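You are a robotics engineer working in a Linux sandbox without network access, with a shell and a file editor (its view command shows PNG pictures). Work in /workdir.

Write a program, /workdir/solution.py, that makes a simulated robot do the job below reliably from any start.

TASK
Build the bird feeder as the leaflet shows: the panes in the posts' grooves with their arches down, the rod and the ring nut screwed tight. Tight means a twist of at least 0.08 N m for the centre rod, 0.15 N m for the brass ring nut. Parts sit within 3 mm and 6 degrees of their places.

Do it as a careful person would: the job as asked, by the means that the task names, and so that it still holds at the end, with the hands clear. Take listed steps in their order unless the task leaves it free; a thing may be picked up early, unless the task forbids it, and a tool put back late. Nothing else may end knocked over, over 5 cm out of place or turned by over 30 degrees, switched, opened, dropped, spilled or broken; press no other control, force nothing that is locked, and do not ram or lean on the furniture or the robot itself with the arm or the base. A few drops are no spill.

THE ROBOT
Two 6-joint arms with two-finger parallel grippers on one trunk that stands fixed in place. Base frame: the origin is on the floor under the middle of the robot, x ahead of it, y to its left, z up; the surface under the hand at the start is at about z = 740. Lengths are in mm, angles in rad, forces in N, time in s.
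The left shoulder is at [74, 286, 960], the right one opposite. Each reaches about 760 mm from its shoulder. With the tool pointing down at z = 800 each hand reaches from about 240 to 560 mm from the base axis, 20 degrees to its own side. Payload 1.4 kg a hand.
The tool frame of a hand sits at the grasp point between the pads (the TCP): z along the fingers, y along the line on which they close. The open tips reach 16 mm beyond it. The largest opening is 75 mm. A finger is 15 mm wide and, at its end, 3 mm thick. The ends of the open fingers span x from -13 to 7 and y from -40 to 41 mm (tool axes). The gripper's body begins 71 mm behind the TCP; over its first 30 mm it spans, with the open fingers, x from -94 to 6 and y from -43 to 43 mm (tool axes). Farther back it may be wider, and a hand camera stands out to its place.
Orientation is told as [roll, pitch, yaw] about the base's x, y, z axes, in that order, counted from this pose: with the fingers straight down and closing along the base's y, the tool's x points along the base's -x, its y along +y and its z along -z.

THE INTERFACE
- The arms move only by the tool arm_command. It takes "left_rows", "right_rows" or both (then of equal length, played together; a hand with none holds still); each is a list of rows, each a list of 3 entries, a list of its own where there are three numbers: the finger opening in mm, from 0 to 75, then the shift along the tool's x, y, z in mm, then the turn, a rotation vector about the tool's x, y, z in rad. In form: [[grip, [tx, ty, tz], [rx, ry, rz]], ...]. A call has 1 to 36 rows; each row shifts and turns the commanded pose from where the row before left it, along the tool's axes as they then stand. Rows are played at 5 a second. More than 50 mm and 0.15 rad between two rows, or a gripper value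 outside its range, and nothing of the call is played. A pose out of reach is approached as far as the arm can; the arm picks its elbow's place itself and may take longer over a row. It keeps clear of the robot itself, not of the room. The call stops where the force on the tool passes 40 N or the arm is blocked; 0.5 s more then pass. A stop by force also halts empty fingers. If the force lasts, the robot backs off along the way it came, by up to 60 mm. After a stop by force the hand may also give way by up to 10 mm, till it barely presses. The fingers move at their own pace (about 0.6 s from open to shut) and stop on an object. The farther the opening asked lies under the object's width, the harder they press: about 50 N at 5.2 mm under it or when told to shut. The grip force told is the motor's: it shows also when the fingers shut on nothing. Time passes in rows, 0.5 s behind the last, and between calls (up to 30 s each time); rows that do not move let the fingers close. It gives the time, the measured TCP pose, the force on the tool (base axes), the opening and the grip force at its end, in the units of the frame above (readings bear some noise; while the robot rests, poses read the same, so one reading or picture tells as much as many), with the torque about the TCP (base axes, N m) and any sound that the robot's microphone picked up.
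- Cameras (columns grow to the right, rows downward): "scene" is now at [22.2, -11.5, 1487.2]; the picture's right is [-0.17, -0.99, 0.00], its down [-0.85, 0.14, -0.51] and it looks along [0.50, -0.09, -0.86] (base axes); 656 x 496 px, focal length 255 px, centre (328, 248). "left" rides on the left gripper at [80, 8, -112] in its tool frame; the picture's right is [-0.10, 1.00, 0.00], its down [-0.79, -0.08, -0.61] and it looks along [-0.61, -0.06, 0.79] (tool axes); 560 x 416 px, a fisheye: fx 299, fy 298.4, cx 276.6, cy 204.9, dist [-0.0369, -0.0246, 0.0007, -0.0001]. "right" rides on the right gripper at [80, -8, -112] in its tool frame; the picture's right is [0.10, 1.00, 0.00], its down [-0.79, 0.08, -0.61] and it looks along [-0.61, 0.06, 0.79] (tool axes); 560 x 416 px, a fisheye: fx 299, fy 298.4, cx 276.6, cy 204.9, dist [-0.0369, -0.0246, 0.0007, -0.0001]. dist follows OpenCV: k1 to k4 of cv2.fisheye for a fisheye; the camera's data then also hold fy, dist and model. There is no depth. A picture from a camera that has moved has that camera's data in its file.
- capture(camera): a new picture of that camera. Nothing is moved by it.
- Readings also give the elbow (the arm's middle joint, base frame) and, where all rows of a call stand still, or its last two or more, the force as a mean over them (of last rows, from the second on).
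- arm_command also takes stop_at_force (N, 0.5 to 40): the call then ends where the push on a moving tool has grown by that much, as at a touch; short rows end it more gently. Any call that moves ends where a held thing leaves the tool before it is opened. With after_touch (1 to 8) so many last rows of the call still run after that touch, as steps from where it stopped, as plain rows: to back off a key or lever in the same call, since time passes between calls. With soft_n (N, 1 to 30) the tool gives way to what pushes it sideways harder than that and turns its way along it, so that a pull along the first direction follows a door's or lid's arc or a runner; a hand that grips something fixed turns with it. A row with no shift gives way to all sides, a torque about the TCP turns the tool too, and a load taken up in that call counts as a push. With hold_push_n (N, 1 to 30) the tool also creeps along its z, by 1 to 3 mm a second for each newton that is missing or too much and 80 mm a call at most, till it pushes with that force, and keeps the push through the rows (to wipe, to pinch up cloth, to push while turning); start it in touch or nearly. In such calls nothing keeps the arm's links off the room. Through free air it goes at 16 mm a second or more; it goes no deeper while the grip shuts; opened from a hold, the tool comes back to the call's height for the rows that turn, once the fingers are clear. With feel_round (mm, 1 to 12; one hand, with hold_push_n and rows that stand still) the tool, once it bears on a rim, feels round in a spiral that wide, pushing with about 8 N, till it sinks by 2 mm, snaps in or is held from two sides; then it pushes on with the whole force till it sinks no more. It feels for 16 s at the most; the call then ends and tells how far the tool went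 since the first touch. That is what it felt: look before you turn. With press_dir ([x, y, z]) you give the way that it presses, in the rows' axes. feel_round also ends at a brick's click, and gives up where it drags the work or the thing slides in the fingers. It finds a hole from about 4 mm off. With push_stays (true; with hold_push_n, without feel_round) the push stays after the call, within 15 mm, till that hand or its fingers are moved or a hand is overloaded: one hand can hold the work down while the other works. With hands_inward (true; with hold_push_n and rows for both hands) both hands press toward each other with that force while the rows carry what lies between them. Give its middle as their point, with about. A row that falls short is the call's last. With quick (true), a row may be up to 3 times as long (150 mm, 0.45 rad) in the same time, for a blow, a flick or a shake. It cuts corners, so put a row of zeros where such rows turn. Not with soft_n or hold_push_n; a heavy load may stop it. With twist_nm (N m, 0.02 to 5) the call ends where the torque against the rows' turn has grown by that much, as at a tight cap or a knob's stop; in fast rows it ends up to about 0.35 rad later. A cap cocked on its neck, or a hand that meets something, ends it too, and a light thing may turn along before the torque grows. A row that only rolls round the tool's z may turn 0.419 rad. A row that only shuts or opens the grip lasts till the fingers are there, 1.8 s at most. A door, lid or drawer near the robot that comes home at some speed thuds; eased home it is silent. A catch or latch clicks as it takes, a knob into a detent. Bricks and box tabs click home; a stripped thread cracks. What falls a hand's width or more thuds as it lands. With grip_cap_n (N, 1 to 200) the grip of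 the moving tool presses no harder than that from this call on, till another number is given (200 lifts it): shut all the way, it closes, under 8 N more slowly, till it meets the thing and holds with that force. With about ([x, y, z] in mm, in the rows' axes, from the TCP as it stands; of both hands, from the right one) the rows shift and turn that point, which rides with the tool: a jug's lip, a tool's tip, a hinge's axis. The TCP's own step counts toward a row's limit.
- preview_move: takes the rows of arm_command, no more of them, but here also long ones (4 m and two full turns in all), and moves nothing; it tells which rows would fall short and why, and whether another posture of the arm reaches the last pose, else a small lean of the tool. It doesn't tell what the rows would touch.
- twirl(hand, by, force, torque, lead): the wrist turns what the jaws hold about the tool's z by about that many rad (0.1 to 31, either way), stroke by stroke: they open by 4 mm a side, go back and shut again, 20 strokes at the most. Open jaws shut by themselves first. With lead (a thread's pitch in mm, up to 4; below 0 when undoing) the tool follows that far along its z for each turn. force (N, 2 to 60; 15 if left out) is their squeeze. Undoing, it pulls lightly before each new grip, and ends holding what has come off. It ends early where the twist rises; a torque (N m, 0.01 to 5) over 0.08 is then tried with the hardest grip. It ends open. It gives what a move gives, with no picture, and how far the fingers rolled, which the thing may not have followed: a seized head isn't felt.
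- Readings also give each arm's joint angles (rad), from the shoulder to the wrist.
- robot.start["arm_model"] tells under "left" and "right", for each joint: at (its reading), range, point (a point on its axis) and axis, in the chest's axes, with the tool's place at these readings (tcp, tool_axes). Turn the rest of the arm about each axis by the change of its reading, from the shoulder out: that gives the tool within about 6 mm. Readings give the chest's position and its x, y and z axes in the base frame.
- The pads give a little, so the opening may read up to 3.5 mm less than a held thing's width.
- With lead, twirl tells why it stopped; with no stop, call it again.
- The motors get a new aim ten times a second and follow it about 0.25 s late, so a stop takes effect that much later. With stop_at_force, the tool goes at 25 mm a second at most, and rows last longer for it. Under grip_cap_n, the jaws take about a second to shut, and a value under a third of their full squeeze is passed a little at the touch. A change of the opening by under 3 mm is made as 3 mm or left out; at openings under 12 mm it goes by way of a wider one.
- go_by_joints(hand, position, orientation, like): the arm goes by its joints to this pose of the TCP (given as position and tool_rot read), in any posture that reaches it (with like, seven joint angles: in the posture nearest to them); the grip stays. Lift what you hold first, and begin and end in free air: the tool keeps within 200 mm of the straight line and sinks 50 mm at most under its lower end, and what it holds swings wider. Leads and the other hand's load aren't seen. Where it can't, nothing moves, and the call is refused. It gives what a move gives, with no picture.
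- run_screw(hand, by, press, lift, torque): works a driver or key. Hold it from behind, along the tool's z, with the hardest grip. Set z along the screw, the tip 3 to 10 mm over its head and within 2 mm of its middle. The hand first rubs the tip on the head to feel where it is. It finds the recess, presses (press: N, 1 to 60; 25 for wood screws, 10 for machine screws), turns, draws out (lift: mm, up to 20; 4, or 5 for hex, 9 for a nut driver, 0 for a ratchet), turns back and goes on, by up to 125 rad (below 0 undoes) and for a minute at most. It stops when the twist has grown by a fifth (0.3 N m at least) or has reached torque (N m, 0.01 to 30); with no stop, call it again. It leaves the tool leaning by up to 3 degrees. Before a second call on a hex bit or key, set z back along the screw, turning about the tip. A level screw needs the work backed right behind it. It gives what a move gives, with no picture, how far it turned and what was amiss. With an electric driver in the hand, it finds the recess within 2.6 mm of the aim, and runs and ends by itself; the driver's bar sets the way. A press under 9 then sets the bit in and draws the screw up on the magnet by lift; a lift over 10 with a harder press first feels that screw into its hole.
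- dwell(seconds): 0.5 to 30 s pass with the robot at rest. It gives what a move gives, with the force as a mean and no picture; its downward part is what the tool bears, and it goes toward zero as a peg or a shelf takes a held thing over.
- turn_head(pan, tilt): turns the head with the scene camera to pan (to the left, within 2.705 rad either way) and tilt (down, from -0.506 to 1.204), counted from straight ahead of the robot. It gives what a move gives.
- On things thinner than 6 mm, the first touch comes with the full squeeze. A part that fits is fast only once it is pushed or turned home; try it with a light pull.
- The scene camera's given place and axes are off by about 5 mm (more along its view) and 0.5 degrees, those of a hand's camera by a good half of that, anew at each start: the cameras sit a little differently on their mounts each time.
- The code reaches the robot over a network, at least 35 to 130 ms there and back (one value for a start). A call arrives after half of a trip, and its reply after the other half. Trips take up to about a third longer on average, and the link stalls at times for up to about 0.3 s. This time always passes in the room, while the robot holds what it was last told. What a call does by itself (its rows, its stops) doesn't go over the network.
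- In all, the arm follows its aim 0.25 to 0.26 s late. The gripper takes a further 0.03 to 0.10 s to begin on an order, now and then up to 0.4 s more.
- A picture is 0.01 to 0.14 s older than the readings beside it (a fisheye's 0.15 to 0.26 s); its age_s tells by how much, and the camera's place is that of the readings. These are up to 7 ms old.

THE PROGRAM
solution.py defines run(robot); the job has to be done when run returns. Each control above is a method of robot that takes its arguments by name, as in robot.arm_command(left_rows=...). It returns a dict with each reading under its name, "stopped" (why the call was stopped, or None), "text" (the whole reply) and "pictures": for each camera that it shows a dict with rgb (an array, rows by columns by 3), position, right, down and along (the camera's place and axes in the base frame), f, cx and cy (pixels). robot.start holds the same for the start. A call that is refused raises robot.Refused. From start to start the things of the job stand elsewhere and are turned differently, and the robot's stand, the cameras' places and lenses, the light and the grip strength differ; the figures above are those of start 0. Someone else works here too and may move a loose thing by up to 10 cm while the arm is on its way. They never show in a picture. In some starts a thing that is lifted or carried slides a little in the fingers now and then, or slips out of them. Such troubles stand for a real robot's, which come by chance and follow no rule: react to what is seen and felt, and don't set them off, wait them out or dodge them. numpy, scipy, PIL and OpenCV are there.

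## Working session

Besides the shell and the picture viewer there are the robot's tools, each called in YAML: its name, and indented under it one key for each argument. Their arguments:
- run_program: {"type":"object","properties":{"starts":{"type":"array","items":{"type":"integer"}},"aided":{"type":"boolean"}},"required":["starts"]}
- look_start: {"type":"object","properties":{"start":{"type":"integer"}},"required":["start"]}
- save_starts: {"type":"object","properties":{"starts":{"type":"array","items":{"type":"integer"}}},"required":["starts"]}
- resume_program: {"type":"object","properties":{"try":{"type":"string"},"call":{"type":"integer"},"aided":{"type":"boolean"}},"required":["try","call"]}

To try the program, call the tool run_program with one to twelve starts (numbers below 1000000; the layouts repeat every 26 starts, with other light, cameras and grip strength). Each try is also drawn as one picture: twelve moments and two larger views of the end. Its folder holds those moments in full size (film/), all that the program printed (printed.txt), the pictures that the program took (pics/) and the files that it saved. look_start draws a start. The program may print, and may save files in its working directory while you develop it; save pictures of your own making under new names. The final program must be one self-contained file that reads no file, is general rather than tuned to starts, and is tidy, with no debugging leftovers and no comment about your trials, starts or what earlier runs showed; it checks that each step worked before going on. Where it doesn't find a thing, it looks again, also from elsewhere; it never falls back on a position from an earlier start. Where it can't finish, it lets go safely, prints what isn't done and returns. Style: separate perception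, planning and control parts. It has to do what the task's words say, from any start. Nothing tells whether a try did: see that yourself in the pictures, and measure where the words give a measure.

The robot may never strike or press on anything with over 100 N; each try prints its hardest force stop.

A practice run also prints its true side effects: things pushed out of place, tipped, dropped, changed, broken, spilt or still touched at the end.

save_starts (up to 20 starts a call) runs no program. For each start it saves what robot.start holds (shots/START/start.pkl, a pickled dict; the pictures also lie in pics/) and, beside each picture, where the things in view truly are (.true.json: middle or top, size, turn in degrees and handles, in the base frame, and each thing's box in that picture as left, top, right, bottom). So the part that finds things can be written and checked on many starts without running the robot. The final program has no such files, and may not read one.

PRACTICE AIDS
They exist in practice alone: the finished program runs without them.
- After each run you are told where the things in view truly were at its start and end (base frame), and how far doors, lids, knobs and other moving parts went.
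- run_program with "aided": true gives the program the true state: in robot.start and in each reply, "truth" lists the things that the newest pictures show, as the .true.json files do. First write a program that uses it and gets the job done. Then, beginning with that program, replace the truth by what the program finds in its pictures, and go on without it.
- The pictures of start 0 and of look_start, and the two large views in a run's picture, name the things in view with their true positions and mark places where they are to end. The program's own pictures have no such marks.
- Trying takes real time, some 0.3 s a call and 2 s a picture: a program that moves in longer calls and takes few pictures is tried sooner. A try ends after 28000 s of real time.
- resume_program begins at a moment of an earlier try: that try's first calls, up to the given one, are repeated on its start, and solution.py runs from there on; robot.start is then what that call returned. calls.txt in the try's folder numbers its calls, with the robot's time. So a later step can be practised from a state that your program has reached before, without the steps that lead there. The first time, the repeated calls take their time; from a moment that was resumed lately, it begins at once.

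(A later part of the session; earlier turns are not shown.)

```bash
cd /workdir; cat src/p_job.py src/o_fit.py
```

```text
# ======================================================================================================================
# The job
# ======================================================================================================================

MISHAPS = (Trouble, ValueError, LookupError, ArithmeticError, TypeError, AttributeError)


class Job:
    """Builds the feeder step by step; a step that goes wrong is thought out anew from what is then known."""

    TRIES = 8

    def __init__(self, robot):
        self.hands = Hands(robot)
        self.world, self.driver, self.rng = self.hands.world, self.hands.driver, self.hands.rng
        self.misfits, self.put_off = 0, collections.Counter()

    def insist(self, action, *arguments):
        for _ in range(self.TRIES - 1):
            try:
                return action(*arguments)
            except MISHAPS as trouble:
                print("Trying again:", trouble)
        return action(*arguments)

    def begin(self):
        """Finds the things, and each arm's errors by looking at the base."""
        world = self.world
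        if world.sides is None:
            world.zones = [Node(pose(), None, zone_shape((200, -1000, TABLE), (1400, 1000, 900)), "zone")]
        if not self.hands.search([BASE]):
            raise Trouble("the base is not to be found")
        for arm in world.arms:
            seen = [world.base in marks or rediscover(world, view, world.base)
                    for view, marks in self.hands.look_round(arm, world.base, (280, 240, 170, 170))]
            if sum(seen) < 2:
                raise Trouble("the %s hand's camera doesn't make out the base" % arm.name)
        if missing(world):
            self.hands.search(WANTED)

    def make_sure(self, thing):
        if thing.astray:
            self.hands.find(thing)
        elif self.world.unsure(thing) > 4:
            hold = plan_take(self.world, thing, [], self.rng)
            self.hands.find(thing, hold and hold.arm)

    def empty_hands(self):
        for arm in self.world.arms:
            if arm.held:
                self.hands.put_down(arm, plan_spot(self.world, arm, swept_room(self.world.base.t[None]), self.rng))

    def lift_out(self, thing):
        hold = height_of(thing) > 5 and plan_rough_take(self.world, thing, self.rng)
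        if hold:
            self.hands.take(hold, thing)
            self.empty_hands()
            thing.astray = True
        return bool(hold)

    def draw_out(self, thing):
        arm = nearer_arm(self.world, thing.middle())
        cost, start, way = plan_draw(self.world, arm, thing, self.rng)
        if np.isfinite(cost) and not thing.parent:
            self.hands.draw(arm, thing, start, way)
        return thing.astray

    def rake_out(self, thing):
        world, plan = self.world, height_of(thing) > 5 and plan_stick(self.world, thing, self.rng)
        if plan:
            self.make_sure(plan[0])
            plan = plan_stick(world, thing, self.rng)
        if plan:
            stick, hold = plan
            self.hands.take(hold, stick)
            cost, start, way = plan_rake(world, Hold(hold.arm, inv(stick.t), hold.arm.gap), stick, thing, self.rng)
            if np.isfinite(cost):
                self.hands.draw(hold.arm, thing, start, way)
        return bool(plan)

    def take(self, thing, seats):
        """Takes a thing up, if it can be done so that it can go on to one of some seats; gives the arm.

        One that can't be gripped so where it lies is looked at anew if it may lean on something, and is then moved by
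        one means after another: a rough hold, the fingertips, or another part as a rake.
        """
        world, means = self.world, 2 * [self.lift_out, self.draw_out, self.rake_out]
        for count in range(7):
            self.make_sure(thing)
            self.empty_hands()
            hold = plan_take(world, thing, seats, self.rng)
            if hold:
                self.hands.take(hold, thing)
                return hold.arm
            if count == 0 and thing.depth == 0 and still_room(world, [thing]).gaps(thing.shape, thing.world()[None])[0] < 3:
                thing.astray = True
            elif not any(move(thing) for move in means[count // 2:][:3]):
                break
        self.put_off[thing] += 1
        raise Trouble("the %s is out of reach" % thing.name)

    def place_base(self):
        """Clears the way for the base and slides it to where both arms reach all of it."""
        world = self.world
        site = plan_site(world)
        for _ in range(16):
            error = offset(site, world.base.t)
            if norm(error[:2]) < 6 and abs(error[5]) < 0.07:
                return
            way = plan_slide(world, site)
            things = [arm.held for arm in world.arms if arm.held] or in_the_way(world, way)
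            if things:
                arm = world.holder(things[0]) or self.take(things[0], [])
                self.hands.put_down(arm, plan_spot(world, arm, swept_room(way), self.rng))
            else:
                if world.unsure(world.base) > 5:
                    self.hands.find(world.base)
                hold, count = plan_drag(world, way)
                self.hands.drag(hold, way[:count])
                self.hands.find(world.base, hold.arm)
        raise Trouble("the base doesn't get to its place")

    def loose(self, kind):
        """The things of a kind that are still to be built in, in the order to take them.

        One that is held comes first and one that couldn't be got at last; far ones come while others can serve as rakes.
        """
        world = self.world
        if not any(thing.seat is None for thing in world.of_kind(kind)):
            self.hands.search([kind, *(holder for holder in STOCK if STOCK[holder][0] is kind)])
        things = [thing for thing in world.of_kind(kind) if thing.seat is None]
        if not things:
            raise Trouble("no %s is to be found" % kind.name)
        things.sort(key=lambda thing: (thing.middle()[0] < 690, thing.middle()[0]))
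        return sorted(things, key=lambda thing: (not world.holder(thing), self.put_off[thing]))

    def bring(self, thing, wanted):
        """Gets a thing into a hand that can put it into a seat, if it can be one of the wanted; gives its Fitter."""
        world, kind = self.world, thing.kind
        for count in range(6):
            arm = world.holder(thing) or self.take(thing, wanted)
            hold, free, over = Hold(arm, inv(thing.t), arm.gap), world.free_seats(kind), None
            for seats in (wanted, free):
                cost, seat, goal = plan_seating(world, arm, seats)
                if np.isfinite(cost):
                    return Fitter(self.hands, arm, seat, goal)
                over = plan_hand_over(world, thing, hold, seating_options(world, world.other(arm), thing, seats), self.rng)
                if over:
                    break
            else:
                wishes = relay_options(world, arm, thing, seating_options(world, arm, thing, free))
                over = plan_hand_over(world, thing, hold, wishes, self.rng)
            if not over and (kind is PANE or count % 2):
                over = plan_hand_over(world, thing, hold, self.rng.uniform(0, 1, len(kind.grasps)), self.rng)
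            if over:
                self.hands.hand_over(arm, *over[1:])
            elif kind is not PANE:
                with contextlib.suppress(Trouble):
                    self.empty_hands()
        raise Trouble("no way to the seat for the " + thing.name)

    def review(self):
        """Sees whether the parts that only stand or lie in their places are still there; others are loose again."""
        world = self.world
        kinds = (CUP, PERCH) + (POST, PANE) * len(world.free_seats(FRAME))
        for thing in self.hands.inspect([thing for thing in world.of_kind(*kinds) if thing.seat is not None]):
            if self.hands.track_down(thing) and not world.sits(thing, thing.seat):
                print("A %s has been knocked out of its place." % thing.name)
                thing.seat = None

    def settle(self):
        """Finds what has gone astray. What fell into a seat may stay there; what fell near the feeder may have hit it."""
        world = self.world
        for thing in [thing for thing in world.things if thing.astray]:
            self.hands.find(thing)
            if not thing.kind.thread:
                thing.seat = next((seat for seat in world.free_seats(thing.kind) if world.sits(thing, seat)), None)
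        if any(norm((knock - world.base.middle())[:2]) < 220 for knock in world.knocks):
            self.review()
        world.knocks.clear()

    def due(self):
        """The kinds that are still to be built in, in the leaflet's order."""
        return [kind for kind in SEATS if self.world.free_seats(kind)]

    def advance(self):
        """Builds the next thing in, or first takes one away that lies in the way."""
        self.settle()
        for kind in self.due()[:1]:
            things = self.loose(kind)
            strewn = litter(self.world, things[0])
            if len(strewn) > 1 or set(strewn) - set(things):
                self.take(next((thing for thing in strewn if plan_take(self.world, thing, [], self.rng)), strewn[0]), [])
                self.empty_hands()
            else:
                self.install(sorted(things, key=lambda thing: thing not in strewn))

    def fit(self, fitter):
        """Lowers a thing into its seat; if that fails time and again, something on the feeder may be amiss."""
        try:
            fitter.approach()
            fitter.lower()
            self.misfits = 0
        except Trouble:
            self.misfits += 1
            if self.misfits % 2 == 0:
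                self.world.knocks.append(self.world.base.middle())
            fitter.withdraw()
            raise

    def install(self, things):
        """Builds the first of some like things in."""
        world, thing, kind = self.world, things[0], things[0].kind
        seats, screwer = world.free_seats(kind), Screwer(self.hands, thing)
        if not (kind.thread and screwer.on_thread()):
            wanted = [plan_pairing(world, things, seats)] if len(seats) > 1 and not world.holder(thing) else seats
            fitter = self.bring(thing, wanted)
            self.fit(fitter)
            if not kind.thread:
                return fitter.leave()
            screwer.start(fitter.place(fitter.height()))
        screwer.tighten()

    def build(self):
        self.insist(self.begin)
        self.insist(self.place_base)
        for _ in range(2 * sum(map(len, SEATS.values()))):
            if self.due():
                self.insist(self.advance)
        if self.due():
            raise Trouble("the parts don't stay in their places")

    def clear_hands(self):
        """Puts down what is still held, and takes the hands away from the work."""
        self.empty_hands()
        for arm in self.world.arms:
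            self.hands.park(arm)

    def undone(self):
        return ["%d x %s" % (len(self.world.free_seats(kind)), kind.name) for kind in self.due()]


def run(robot):
    job = Job(robot)
    try:
        job.build()
    except MISHAPS as trouble:
        print("Stopped: %s. Not built in: %s." % (trouble, ", ".join(job.undone())))
    else:
        print("The bird feeder is built.")
    try:
        job.insist(job.clear_hands)
    except MISHAPS as trouble:
        print("The hands could not be taken clear:", trouble)


# ======================================================================================================================
# Control: fitting and screwing
# ======================================================================================================================

class Fitter:
    """Puts the thing that an arm holds into a seat, while the other hand's camera watches from the side.

    goal is the thing's pose in the seat, in the base's frame.
    """

    HOVER, MOST_BIAS = 2.5, vec(8, 8, 8, 0.04, 0.04, 0.04)
    RISES, WIND_UPS = (5, 12, 18, 18, 13, 8, 4, 1.5, 0), (0, 0, 1, 0.5, 0, 0, 0, 0, 0)
    TRIES = [(0, 0), (0, 0), (0, 1), (0, -1), (1, 0), (-1, 0)]
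    JOSTLE, UNSEATED = vec(0.4, 0.4, 0, 0.001, 0.001, 0.03), vec(3, 3, 5, 0.08, 0.08, 0.08)

    def __init__(self, hands, arm, seat, goal):
        self.hands, self.world, self.driver = hands, hands.world, hands.driver
        self.arm, self.onlookers, self.thing, self.kind = arm, [arm], arm.held, arm.held.kind
        self.seat, self.goal, self.bias = seat, goal, np.zeros(6)
        self.mates = [mate for mate in self.world.of_kind(self.kind.mate)
                      if mate.seat is not None and norm((mate.seat - goal)[:2, 3]) < 70]

    def place(self, height):
        """Where the thing should be at some height over its seat, given how its mates stand."""
        t = self.goal @ shift(0, 0, height)
        if not self.mates:
            return t
        drawn = np.array([mate.seat[:3, 3] - t[:3, 3] for mate in self.mates]) * (1, 1, 0)
        moves = np.array([(mate.t - mate.seat) @ (0, 0, min(t[2, 3] - FLOOR, mate.shape.high[2]), 1)
                          for mate in self.mates])[:, :3] * (1, 1, 0)
        return moved_by(spun(t, t[:3, 3], cross(drawn, moves)[:, 2].sum() / ((drawn ** 2).sum() + 1)), moves.mean(0))

    def tool(self, height):
        return self.world.base.world() @ self.place(height) @ step(self.bias) @ inv(self.thing.t)

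    def height(self):
        return relative(self.thing, self.world.base)[2, 3] - self.goal[2, 3]

    def error(self, height):
        return offset(self.place(height), relative(self.thing, self.world.base))

    def miss(self, height, aside):
        """How far the thing is off its line, in units of its play."""
        error = self.error(height)
        across = np.abs(error[:2] - aside) + (0, self.kind.span * abs(error[5]))
        return max((across / self.kind.play).max(), abs(error[2]) / 1.5)

    def take_in(self, view):
        if self.arm.held:
            self.world.measure_held(view, self.thing)
        for mate in self.mates:
            self.world.measure(view, mate)

    def sight(self):
        for arm in self.onlookers:
            self.take_in(self.hands.glance(arm)[0])

    def post_witness(self):
        """Sets the other hand's camera, if there is room, where it sees best what the hand's own sees worst."""
        world, arm, witness = self.world, self.arm, self.world.other(self.arm)
        entry = carry(world.base.world() @ self.goal, Z * (self.kind.catches[0] + self.kind.shape.low[2]))
        own = unit((entry - arm.camera.world()[:3, 3]) * (1, 1, 0) - 100 * arm.tool.world()[:3, 0] * (1, 1, 0))
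        low = self.tool(self.kind.fall)
        lowered = [node for tool in (low, low @ shift(0, 0, -BACK_OFF)) for node in
                   arm_nodes(arm, arm.inverse(tool)[0], 60)]

        def wish(postures, sight):
            return travel(postures, witness.q) / 3000 + 1.5 * (sight @ own) ** 2 + 1.5 * np.abs(sight[:, 2] + 0.35)

        ignoring = [self.thing, world.base] + self.mates
        for point, more in ((entry, []), (entry + 20 * Z, arm.fingers)):
            with contextlib.suppress(Trouble):
                distance = 170 + 0.5 * self.thing.shape.radius
                self.take_in(self.hands.look_at(witness, point, distance, ignoring + more, wish, lowered)[0])
                self.onlookers.append(witness)
                return
        self.hands.park(witness)

    def approach(self):
        self.hands.make_room(self.arm)
        postures, margins = self.arm.inverse([self.tool(self.kind.entry + LIFT * share) for share in (2.5, 2, 1.5, 1)])
        if margins[-1] < 0:
            raise Trouble("the seat is out of the %s arm's reach" % self.arm.name)
        self.driver.go(self.arm, postures[np.argmax(margins >= min(margins[-1], 0.04))])
        self.take_in(self.hands.glance(self.arm)[0])
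        self.world.estimate.doubt(self.thing, 0.2 * World.SLIP, axes=inv(self.thing.t))
        self.post_witness()

    def align(self, height, aside):
        """Comes down to a height again and again, till the readings and then the pictures show the thing on its line."""
        for count in range(9):
            self.driver.sink(self.arm, [self.tool(height + rise) for rise in self.RISES], self.WIND_UPS)
            if self.miss(height, aside) < 1 + 0.1 * count or count % 4 == 3:
                self.sight()
                if self.miss(height, aside) < 1.1 + 0.1 * count:
                    return
            error = self.error(height) - np.r_[aside, 0, 0, 0, 0]
            self.bias = np.clip(self.bias - (0.9 if count == 0 else 0.6) * error, -self.MOST_BIAS, self.MOST_BIAS)
        if self.miss(height, aside) > 4:
            raise Trouble("the %s doesn't come onto its line" % self.thing.name)

    def probe(self, catch):
        """Goes on down in short steps; tells whether the thing got past a height at which it may catch."""
        for depth in (1.5, 4.0) if self.kind.thread else (1.5, 4.0, 6.5):
            self.driver.sink(self.arm, [self.tool(catch - depth)])
            if self.height() > catch - depth + 2.6:
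                return False
        return True

    def stir(self, catch, radius):
        """Slides the thing round in a small circle on what it has caught on; tells whether it then goes on down."""
        tool, middle = self.tool(catch - 4), self.thing.world()[:3, 3]
        swing = radius / max(self.kind.span, 30) if self.kind.span else 0.0
        tools = [moved_by(spun(tool, middle, swing * math.sin(2 * a)), radius * vec(math.cos(a), math.sin(a), 0))
                 for a in np.linspace(0, 2 * PI, 13)]
        self.driver.follow(self.arm, self.arm.inverse([tool] + tools + [tool])[0], 1.5)
        self.driver.sink(self.arm, [self.tool(catch - 5)])
        return self.height() < catch - 2

    def get_past(self, catch):
        """Goes down past a height at which the thing may catch; tells whether it did."""
        if self.height() > catch + self.HOVER + 4:
            self.descend(catch + self.HOVER)
        return self.probe(catch) or (self.kind.mate is not POST and any(self.stir(catch, r) for r in (1.0, 1.8, 2.6)))

    def descend(self, height):
        """Goes down the line to a height, minding how far the thing is off it."""
        while self.height() > height + 1:
            before = self.height()
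            goal = max(height, before - 30)
            self.driver.sink(self.arm, [self.tool(h) for h in np.linspace(before, goal, int((before - goal) / 6) + 2)[1:]])
            if self.height() > goal + 4:
                raise Trouble("the %s sticks on its way down" % self.thing.name)
            self.bias[:2] -= np.clip(0.6 * self.error(goal)[:2], -1, 1)
            if goal == height:
                return

    def run_in_grooves(self):
        """Rocks a pane that has just entered, so that both posts take its edges, and sees halfway down that they did."""
        self.descend(POST_LENGTH - 10)
        tool, across = self.tool(POST_LENGTH - 10), self.thing.world()[:3, 1]
        self.driver.follow(self.arm, self.arm.inverse(moved_by(tool, np.outer((0, 2.2, -2.2, 1.5, -1.5, 0), across)))[0], 1.5)
        self.descend(45)
        views = [self.hands.glance(arm)[0] for arm in self.onlookers]
        for post in self.mates:
            axis = cross(Z, unit(post.t[:3, 3] - self.goal[:3, 3])) @ post.t[:3, :3]
            leaning = [post.t @ turn(axis * angle) for angle in (0.04, 0.06, 0.08)]
            if sum(self.world.rival(view, post, leaning)[0] for view in views) > 24:
                raise Trouble("the pane pushes a post aside")

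    def lower(self):
        kind = self.kind
        self.descend(kind.hover + self.HOVER + self.RISES[0] + 10)
        for aside in self.TRIES:
            self.align(kind.hover + self.HOVER, 1.3 * kind.play * aside)
            if all(self.get_past(catch) for catch in kind.catches):
                if kind is PANE:
                    self.run_in_grooves()
                self.descend(kind.fall)
                if not kind.fall:
                    self.driver.sink(self.arm, [self.tool(-2.5)])
                return
            self.world.estimate.doubt(self.thing, 0.05 * World.SLIP, axes=inv(self.thing.t))
            for mate in self.mates:
                self.world.estimate.doubt(mate, self.JOSTLE)
            self.driver.glide(self.arm, moved_by(self.arm.tool.world(), (kind.hover + 8 - self.height()) * Z), 8)
            self.sight()
        raise Trouble("the %s doesn't go in" % self.thing.name)

    def withdraw(self):
        """Takes the thing straight up and out again, if it is still held."""
        if self.arm.held:
            rise = max(self.kind.entry + LIFT - self.height(), 0)
            self.driver.glide(self.arm, moved_by(self.arm.tool.world(), rise * Z), 8)
            for mate in self.mates:
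                self.world.estimate.doubt(mate, self.JOSTLE)
            if self.kind is ROD:
                self.sound()

    def sound(self):
        """Feels for the floor beside the stud with the rod's end, as pictures hardly show how far it has slid."""
        self.bias, aside = np.zeros(6), 18 * unit((self.arm.foot - self.thing.middle()) * (1, 1, 0))
        above = moved_by(self.tool(self.height() + LIFT), aside)
        self.driver.glide(self.arm, moved_by(above, -aside), 8)
        self.driver.glide(self.arm, above, 8)
        for height in np.arange(self.height() - 4, -16, -4):
            self.driver.sink(self.arm, [moved_by(self.tool(height), aside)])
            if self.height() > height + 5:
                self.thing.t = self.thing.t @ shift(0, 0, -self.height())
                break
        self.driver.glide(self.arm, above, 8)

    def views(self):
        """Yields views of the thing: from where the cameras are, then from other sides."""
        for arm in self.onlookers[::-1]:
            yield self.hands.glance(arm)[0]
        with contextlib.suppress(Trouble):
            for view, _ in self.hands.look_round(self.arm, self.thing, [150 + self.kind.shape.radius] * 2):
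                yield view

    def leave(self):
        """Lets go and sees whether the thing has come to sit in its seat."""
        world, thing, votes = self.world, self.thing, []
        self.arm.held = None
        world.stand(thing, world.base, self.goal, self.kind.entry, 0.008)
        self.hands.let_go(self.arm, self.arm.gap + 1)
        world.estimate.doubt(world.base, (0.4, 0.4, 0, 0, 0, 0.003))
        for mate in self.mates:
            world.estimate.doubt(mate, self.JOSTLE)
        for view in self.views():
            too_high = world.rival(view, thing, moved_by(thing.t, np.outer((4, 7, 10), Z)))[0] > 15
            votes.append(-1 if too_high else int(world.measure(view, thing, 0.4)))
            self.take_in(view)
            if len(votes) >= len(self.onlookers) and sum(votes) > 0:
                break
        else:
            world.estimate.doubt(thing, self.UNSEATED)
            thing.astray = True
            self.hands.find(thing, self.arm)
        if not world.sits(thing, self.seat):
            raise Trouble("the %s doesn't sit in its place" % thing.name)
        thing.seat = self.seat


class Screwer:
    """Screws a thing tight that a fitter has set on its thread; the fingers' squeeze limits the twist."""

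    PITCH, PUSH = 1.1, vec(0, 0, -4)

    def __init__(self, hands, thing):
        self.hands, self.world, self.driver = hands, hands.world, hands.driver
        self.thing, self.thread, self.seat = thing, thing.kind.thread, SEATS[thing.kind][0]

    def on_thread(self):
        way, lean = self.world.misfit(self.thing, self.seat)
        return self.thing.started and norm(way[:2]) < 5 and lean < 0.1

    def mount(self):
        """Takes the thing to stand on its thread, as high and as turned as it is thought to be."""
        t = relative(self.thing, self.world.base)
        self.world.stand(self.thing, self.world.base, flat(0, 0, t[2, 3], yaw_of(t)), self.thing.kind.entry, 0.004)

    def start(self, t):
        """Makes a first stroke with the hold that brought the thing to pose t on the base, and lets go."""
        thing, world = self.thing, self.world
        arm = world.holder(thing)
        with contextlib.suppress(Trouble):
            self.hands.park(world.other(arm))
        tool = world.base.world() @ t @ inv(thing.t)
        postures = plan_stroke(room_for(world, arm), arm, thing, tool, arm.gap + LEAVE_GAP)
        thing.started = True
        with contextlib.suppress(Trouble):
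            self.driver.follow(arm, postures, 30, self.PUSH)
            self.driver.follow(arm, postures[[-1, -1]], 30)
        self.mount()
        arm.held = None
        self.hands.let_go(arm, arm.gap + 1, TAKE_GAP)

    def centre(self, hold):
        """Sets the open fingers round the thing, after a look at it."""
        arm, thing = hold.arm, self.thing
        self.world.measure(self.hands.glance(arm)[0], thing)
        tool = moved_by(self.world.base.world() @ hold.grasp, (thing.t[2, 3] * Z))
        if norm((arm.tool.world() - tool)[:3, 3]) > 2:
            self.driver.glide_freely(arm, tool, 10)
        return tool

    def stroke(self, hold, postures):
        """Turns the thing once and goes back; gives the twist that the wrist is relieved of as the fingers open.

        It shows both in the torque reading and in how far the wrist springs forward.
        """
        arm, driver = hold.arm, self.driver
        driver.grip(arm, 0)
        if abs(arm.gap - hold.width) > 4:
            self.hands.distrust(self.thing)
            self.hands.let_go(arm, hold.width, TURN_GAP)
            raise Trouble("the fingers shut to %.0f mm on the %s" % (arm.gap, self.thing.name))
        driver.follow(arm, postures, 49)
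        wound, before = driver.twist(arm), arm.reading
        driver.grip(arm, hold.width + TURN_GAP)
        twist = (wound - driver.twist(arm) + offset(before, arm.reading)[5] * arm.STIFFNESS[5]) / 2
        driver.follow(arm, postures[::-1], 49)
        return twist

    def tight(self, twists):
        """Whether the thing is down and the last strokes' twist is enough; a mean of few readings has to be higher."""
        firm = any(len(twists) >= n and np.mean(twists[-n:]) > self.thread.twist + extra for n, extra in ((3, 0.03), (7, 0.01)))
        return firm and self.thing.t[2, 3] < self.seat[2, 3] + 1

    def tighten(self):
        world, thing = self.world, self.thing
        self.mount()
        hold = plan_screwing(world, thing)
        hold.grasp = turn(Z * yaw_of(thing.t)) @ hold.grasp
        arm, twists, turned = hold.arm, [], 0.0
        self.hands.make_room(arm)
        self.driver.grips[arm] = hold.width + TURN_GAP
        self.driver.go(arm, posture_for(arm, backed_off(arm, world.base.world() @ shift(*thing.t[:3, 3]) @ hold.grasp)))
        while not self.tight(twists):
            postures = plan_stroke(room_for(world, arm, [thing]), arm, thing, self.centre(hold), hold.width + TURN_GAP)
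            if turned > 85 or len(postures) < 4:
                self.hands.let_go(arm, hold.width, TURN_GAP)
                raise Trouble("the %s doesn't get tight" % thing.name)
            twists.append(self.stroke(hold, postures))
            angle = STROKE_STEP * (len(postures) - 1)
            turned += angle
            height = max(thing.t[2, 3] - self.PITCH * angle / (2 * PI), self.seat[2, 3])
            thing.t = flat(*thing.t[:2, 3], height, yaw_of(thing.t) - angle)
            world.estimate.doubt(thing, (0, 0, 0.3, 0, 0, 0.2))
        self.hands.let_go(arm, hold.width, TURN_GAP)
        thing.seat = self.seat
```

```bash
cd /workdir; cat src/m_drive.py src/n_skills.py
```

```text
# ======================================================================================================================
# Control: playing paths as rows
# ======================================================================================================================

class Driver:
    """Moves the arms along paths of postures and keeps track of what they were last told."""

    DRAG = vec(3, 5, 2.4, 2.2, 1.5, 1) / 1000

    def __init__(self, robot, world):
        self.robot, self.world = robot, world
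        self.aims = {arm: arm.q.copy() for arm in world.arms}
        self.grips = {arm: 75.0 for arm in world.arms}
        self.reply = robot.start

    def _rows(self, arm, postures):
        rows, before = [], self.aims[arm]
        for q in postures:
            for count in itertools.count(1):
                stops = np.linspace(before, q, count + 1)
                tools = arm.forward(stops, nominal=True)
                ways = np.array([offset(a, b) for a, b in zip(tools, tools[1:])])
                if (np.linalg.norm(ways.reshape(-1, 2, 3), axis=2) < (49.5, 0.149)).all():
                    break
            rows += [(stop, [self.grips[arm], way[:3].tolist(), way[3:].tolist()]) for stop, way in zip(stops[1:], ways)]
            before = q
        return rows

    def play(self, arm, postures, **options):
        """Plays postures, one to a row; raises Trouble if the arm was stopped or could not follow."""
        rows = self._rows(arm, postures)
        for begin in range(0, len(rows), 36):
            stops, part = zip(*rows[begin:begin + 36])
            try:
                load, self.reply = arm.held, self.robot.arm_command(**{arm.name + "_rows": list(part)}, **options)
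            except self.robot.Refused as refusal:
                raise Trouble("a move was refused: %s" % refusal) from refusal
            self.world.read(self.reply)
            self.aims[arm] = stops[-1]
            short = re.search("out of reach|would meet[^.\n]*", self.reply["text"])
            cause = self.reply["stopped"] or (short and short.group()) or (load is not arm.held and "it lost its load")
            if cause:
                self.aims[arm] = arm.q.copy()
                raise Trouble("the %s arm stopped: %s" % (arm.name, cause))

    def _finish(self, arm, postures):
        """Plays a path through free air and comes to rest; what the arm then lags beyond its friction is an offset."""
        lead = self._led(arm, postures, 1.0)[-1] - postures[-1]
        self.play(arm, np.vstack([postures, postures[-1], postures[-1]]))
        self.aims[arm] = arm.q + np.clip(self.aims[arm] - arm.q, lead - 0.6 * self.DRAG, lead + 0.6 * self.DRAG)

    def go(self, arm, goal, without=()):
        """Goes to a posture by a clear route; an arm that is stopped goes a little way back."""
        room = room_for(self.world, arm, without)
        gap = arm.gap if arm.held else max(arm.gap, self.grips[arm])
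        legs = plan_route(room, arm, self.aims[arm], goal, gap, load_of(arm))
        rows = np.vstack([paced(arm, postures, np.clip(10 + 2.2 * clear, 12, 46)) for postures, clear in legs])
        try:
            self._finish(arm, rows)
        except Trouble:
            self.play(arm, rows[:travel(rows, arm.q).argmin()][::-1][:4])
            raise

    def _led(self, arm, postures, gain=6.0):
        """Postures to ask for so that the joints, which lag by their friction, go through the given ones."""
        steps = np.diff(np.vstack([arm.q, postures]), axis=0)
        lead, led = np.clip(self.aims[arm] - arm.q, -self.DRAG, self.DRAG), []
        for q, change in zip(postures, steps):
            lead = np.clip(lead + gain * change, -self.DRAG, self.DRAG)
            led.append(q + lead)
        return np.array(led)

    def follow(self, arm, postures, top, push=None, **options):
        """Goes along a dense path of postures, pushing with some force on what is in the way."""
        rows = self._led(arm, paced(arm, postures, top))
        if push is not None:
            rows += [arm.jacobian(q).T @ np.r_[push / 1000, 0, 0, 0] / arm.STIFFNESS for q in rows]
        self.play(arm, np.vstack([rows, rows[-1]]), **options)

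    def glide(self, arm, goal, top=20.0, push=None):
        """Takes the tool straight to a pose."""
        self.follow(arm, straight(arm, arm.tool.world(), goal), top, push)

    def glide_freely(self, arm, goal, top=20.0):
        """Glides through free air; by as much as the arm misses the pose, this move and later ones are put right."""
        for _ in range(2):
            postures = straight(arm, arm.tool.world(), goal)
            self.follow(arm, postures, top)
            self.aims[arm] = self.aims[arm] + 0.7 * (arm.q - postures[-1])
            if norm((arm.tool.world() - goal)[:3, 3]) < 4:
                return

    def sink(self, arm, tools, wind_up=0.0):
        """Goes through tool poses, one to a row, with each joint led the way it turns as the tool sinks.

        wind_up, one for each row, first sets the joints back, so that all come to the end from that side.
        """
        postures, margins = arm.inverse(tools)
        if margins.min() < -0.01:
            raise Trouble("out of the %s arm's reach" % arm.name)
        sense = np.where(np.linalg.solve(arm.jacobian(postures[-1]), np.r_[-Z, 0, 0, 0]) < -1e-4, -1, 1)
        rows = postures + sense * (self.DRAG - np.reshape(wind_up, (-1, 1)) * (self.DRAG + 0.008))
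        self.play(arm, np.vstack([rows, rows[-1]]))

    def grip(self, arm, opening, force=200.0):
        self.grips[arm] = float(np.clip(opening, 0, 75))
        self.play(arm, [self.aims[arm]], grip_cap_n=force)

    def twist(self, arm):
        """The torque that works against a hand that turns clockwise, as seen from above."""
        return self.reply[arm.name + "_moment"][2]

    def turn_head(self, pan, tilt):
        self.world.read(self.robot.turn_head(pan=pan, tilt=tilt))

    def look(self, name):
        return self.world.view(name, self.robot.capture(camera=name)["pictures"][name])


# ======================================================================================================================
# Control: looking, taking and putting down
# ======================================================================================================================

def posture_for(arm, tool):
    q, margin = arm.inverse(tool)
    if margin < 0:
        raise Trouble("out of the %s arm's reach" % arm.name)
    return q


def backed_off(arm, tool):
    """A pose drawn back along the tool's z, as far as the arm's reach allows."""
    tools = np.array([tool @ shift(0, 0, -back) for back in np.linspace(0, BACK_OFF, 8)])
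    within = np.r_[True, arm.inverse(tools[1:])[1] > 0.01, False]
    return tools[within.argmin() - 1]


def dipped(tool, gap):
    """A pose in which fingertips that come near the table all but touch it, and so get under a low thing's middle."""
    height = min(carry(tool @ shift(0, side * gap / 2, 0), FINGERTIP)[:, 2].min() for side in SIDES) - TABLE
    return moved_by(tool, -np.clip(height - 1, 0, 2.5) * Z) if height < 5.5 else tool


class Hands:
    """The skills that move things about."""

    PRESS = 4.0

    def __init__(self, robot):
        self.world = World(robot.start)
        self.driver = Driver(robot, self.world)
        self.rng, self.misses = np.random.default_rng(0), collections.Counter()

    def park(self, arm, heading=1.0):
        goal = folded(arm, heading * arm.side)
        if arm.q[0] > goal[0] + 0.05 or np.abs(arm.q - goal)[1:].max() > 0.05:
            self.driver.go(arm, goal)

    def make_room(self, arm):
        """Parks the other arm; if this one bars its way, it goes first."""
        try:
            self.park(self.world.other(arm))
        except Trouble:
            self.park(arm)
            self.park(self.world.other(arm))

    def glance(self, arm):
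        """A picture of a hand's camera, and the holders and the base that it shows; they correct the arm's errors."""
        view = self.driver.look(arm.name)
        return view, self.world.take_bearings(view, arm)

    def look_at(self, arm, point, distance, ignoring=(), wish=None, also=()):
        self.driver.go(arm, plan_look(self.world, arm, point, distance, self.rng, wish, ignoring, also))
        return self.glance(arm)

    def look_round(self, arm, thing, distances, steep=False):
        """Looks at a thing from one side after another; yields each view and the marks seen in it."""
        sights = []

        def wish(postures, sight):
            return travel(postures, arm.q) / 1500 + 0.5 * sight[:, 2] + 4 * steep * np.maximum(sight[:, 2] + 0.65, 0) + sum(
                2 * np.exp(-2 * ((sight - before) ** 2).sum(1)) for before in sights)

        self.make_room(arm)
        for distance in distances:
            aim = thing.middle()
            view, marks = self.look_at(arm, aim, distance, [thing, thing.parent], wish)
            sights.append(unit(aim - view.eye()))
            yield view, marks

    def overviews(self):
        """Yields views of the table from one place after another, each with the middle, reach and grain to search."""
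        world = self.world
        for heading, pans in ((1.6, (0.0,)), (0.5, (0.5, -0.5)), (2.3, (0.0,))):
            for arm in world.arms:
                self.park(arm, heading)
            for pan in pans:
                self.driver.turn_head(pan, 1.05)
                yield self.driver.look("scene"), vec(500, 0, TABLE), 1000, 2.5
        for x, y in itertools.product((300, 620), np.linspace(world.sides[0] + 130, world.sides[1] - 130, 5)):
            point = vec(x, y, TABLE)
            with contextlib.suppress(Trouble):
                self.make_room(nearer_arm(world, point))
                yield self.look_at(nearer_arm(world, point), point, 330, world.things)[0], point, 260, 2.0

    def search(self, kinds):
        """Looks over the table till nothing of some kinds is missing; tells whether that came about."""
        for overview in self.overviews():
            survey(self.world, *overview)
            if not set(kinds) & set(missing(self.world)):
                return True
        return False

    def track_down(self, thing):
        """Looks for a thing that may lie anyhow from more and more sides, till its pose is plain; tells if it was found."""
        world, shots, lead = self.world, [], None
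        for distances in ((290, 250), (210, 170, 140), (120, 120, 120)):
            with contextlib.suppress(Trouble):
                distances = np.add(distances, 0.7 * thing.shape.radius)
                for view, _ in self.look_round(nearer_arm(world, thing.middle()), thing, distances, True):
                    shots.append(Shot(world, view, thing))
            lead = recover(world, shots, thing, self.rng) if shots else None
            if len(shots) > 3 and lead is not None and lead > 20:
                break
        return lead is not None

    def find(self, thing, arm=None):
        """Makes sure where a thing is; one that isn't there any more is forgotten."""
        world, size = self.world, thing.shape.radius
        arm = arm or nearer_arm(world, thing.middle())
        for view, marks in self.look_round(arm, thing, () if thing.astray else (160 + size, 220 + size, 260 + size)):
            if thing in marks or (thing.parent and world.measure(view, thing)) or rediscover(world, view, thing):
                return
        if thing.kind is not BASE:
            if self.track_down(thing):
                return
            world.forget(thing)
        raise Trouble("the %s isn't where it was" % thing.name)

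    def inspect(self, things):
        """Looks at the feeder from all round, and gives those of some things that didn't show in their places."""
        shares = {thing: [] for thing in things}
        for arm in self.world.arms:
            with contextlib.suppress(Trouble):
                for view, _ in self.look_round(arm, self.world.base, (290, 290, 290)):
                    for thing in things:
                        seen = self.world.try_fit(view, thing)
                        shares[thing] += [seen.share * (seen.surprise < 40)] * (seen.count > 25)
        return [thing for thing in things if max(shares[thing], default=1) < 0.5]

    def close_on(self, hold, thing):
        """Brings a hand to a thing, with a last look from close by, and shuts it."""
        world, driver, arm = self.world, self.driver, hold.arm
        driver.grips[arm] = min(hold.width + TAKE_GAP, 75.0)
        driver.go(arm, posture_for(arm, hold.tool(thing, BACK_OFF)))
        view, marks = self.glance(arm)
        least = max(0.45 - 0.12 * self.misses[thing], 0.2)
        if thing not in marks and not world.measure(view, thing, least) and not world.holder(thing):
            self.distrust(thing)
            raise Trouble("the %s wasn't seen in front of the fingers" % thing.name)
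        try:
            driver.glide_freely(arm, hold.tool(thing, 0.6 * BACK_OFF))
            tool = hold.tool(thing)
            driver.glide(arm, moved_by(tool, -hold.press * Z) if hold.press else dipped(tool, driver.grips[arm]), 8)
            driver.grip(arm, 0, thing.kind.squeeze)
            if not -5 < arm.gap - hold.width < (10 if hold.rough else 3) or arm.gap < 0.8:
                raise Trouble("the fingers shut to %.0f mm on the %s" % (arm.gap, thing.name))
        except Trouble:
            self.distrust(thing)
            self.let_go(arm, max(hold.width, arm.gap))
            raise

    def distrust(self, thing):
        """Takes in that a thing was missed; a part that is missed again and again may lie anyhow."""
        self.world.estimate.doubt(thing, (5, 5, 5, 0.03, 0.03, 0.03))
        self.misses[thing] += 1
        thing.astray |= thing.kind in SEATS and self.misses[thing] > 1 and not self.world.holder(thing)

    def let_go(self, arm, width, gap=LEAVE_GAP):
        self.driver.grip(arm, width + gap)
        self.driver.glide(arm, backed_off(arm, arm.tool.world()))

    def check_held(self, arm):
        """Measures how the thing sits in a hand."""
        view, _ = self.glance(arm)
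        return self.world.measure_held(view, arm.held)

    def take(self, hold, thing):
        arm = hold.arm
        self.make_room(arm)
        self.close_on(hold, thing)
        self.world.grasped(hold, thing)
        low = arm.tool.world()
        high = moved_by(low, (thing.depth + LIFT) * Z)
        if thing.depth > 15:
            self.driver.glide(arm, high, 8)
            if (arm.tool.world() - low)[2, 3] < thing.depth - 12:
                self.driver.glide(arm, low, 8)
                self.release(arm, thing.world(), True)
                raise Trouble("the %s is stuck" % thing.name)
        self.driver.glide_freely(arm, high, 8)
        self.check_held(arm)

    def hand_over(self, giver, posture, hold):
        thing, width = giver.held, giver.gap + 1
        self.make_room(giver)
        self.driver.go(giver, posture)
        self.close_on(hold, thing)
        giver.held = None
        self.world.grasped(hold, thing)
        self.let_go(giver, width)
        self.check_held(hold.arm)

    def put_down(self, arm, t):
        thing = arm.held
        self.make_room(arm)
        self.driver.go(arm, posture_for(arm, moved_by(t, 25 * Z) @ inv(thing.t)))
        self.driver.glide(arm, moved_by(t, -1.5 * Z) @ inv(thing.t), 6)
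        self.release(arm, t, thing.kind.apart(t, thing.kind.settled(t))[1] > 0.1)

    def release(self, arm, t, astray):
        """Leaves what a hand holds at a pose; astray tells that it may not stay so."""
        thing, arm.held = arm.held, None
        self.world.lay(thing, t, 2.5, 0.05)
        thing.astray = astray
        self.let_go(arm, arm.gap + 1, 14)

    def draw(self, arm, thing, start, way):
        """Draws a thing over the table: with the part that an arm holds, or with its fingertips, which press down."""
        world, driver, before = self.world, self.driver, thing.middle()
        push, sink = (0 * Z, 0 * Z) if arm.held else (-self.PRESS * Z, -TIPS_OVER * Z)
        self.make_room(arm)
        if not arm.held:
            driver.grip(arm, 0, 20.0)
        driver.go(arm, posture_for(arm, moved_by(start, 30 * Z)))
        world.measure(self.glance(arm)[0], thing)
        start = moved_by(start, (thing.middle() - before) * (1, 1, 0) + sink)
        driver.glide_freely(arm, moved_by(start, 10 * Z), 8)
        try:
            driver.glide(arm, start, 6)
            driver.glide(arm, start, 6, push / 2)
            driver.glide(arm, moved_by(start, way), 8, push)
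        finally:
            world.lay(thing, moved_by(thing.world(), 0.8 * way), 25.0, 0.5)
            thing.astray = True
        driver.glide(arm, moved_by(arm.tool.world(), 45 * Z - 5 * unit(way)), 8)

    def drag(self, hold, way):
        """Slides the base through some poses; the soft arm is led on by as much as it lags."""
        world, driver, arm, base = self.world, self.driver, hold.arm, self.world.base
        self.make_room(arm)
        self.close_on(hold, base)
        grasp = relative(arm.tool, base)
        postures = arm.inverse(way @ grasp)[0]
        try:
            driver.follow(arm, postures, 8)
            for _ in range(5):
                lag = offset(arm.tool.world() @ inv(grasp), way[-1])
                aim = driver.aims[arm] + 0.8 * (postures[-1] - arm.q)
                if (norm(lag[:2]) < 3 and abs(lag[5]) < 0.02) or arm.room(aim) < 0 or np.abs(aim - arm.q).max() > 0.3:
                    break
                driver.play(arm, np.linspace(driver.aims[arm], aim, 5)[1:])
        finally:
            t = arm.tool.world() @ inv(grasp)
            world.lay(base, flat(*t[:2, 3], TABLE, yaw_of(t)), 4.0, 0.05)
        driver.play(arm, np.linspace(driver.aims[arm], arm.q, 4)[1:])
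        self.let_go(arm, hold.width)
```

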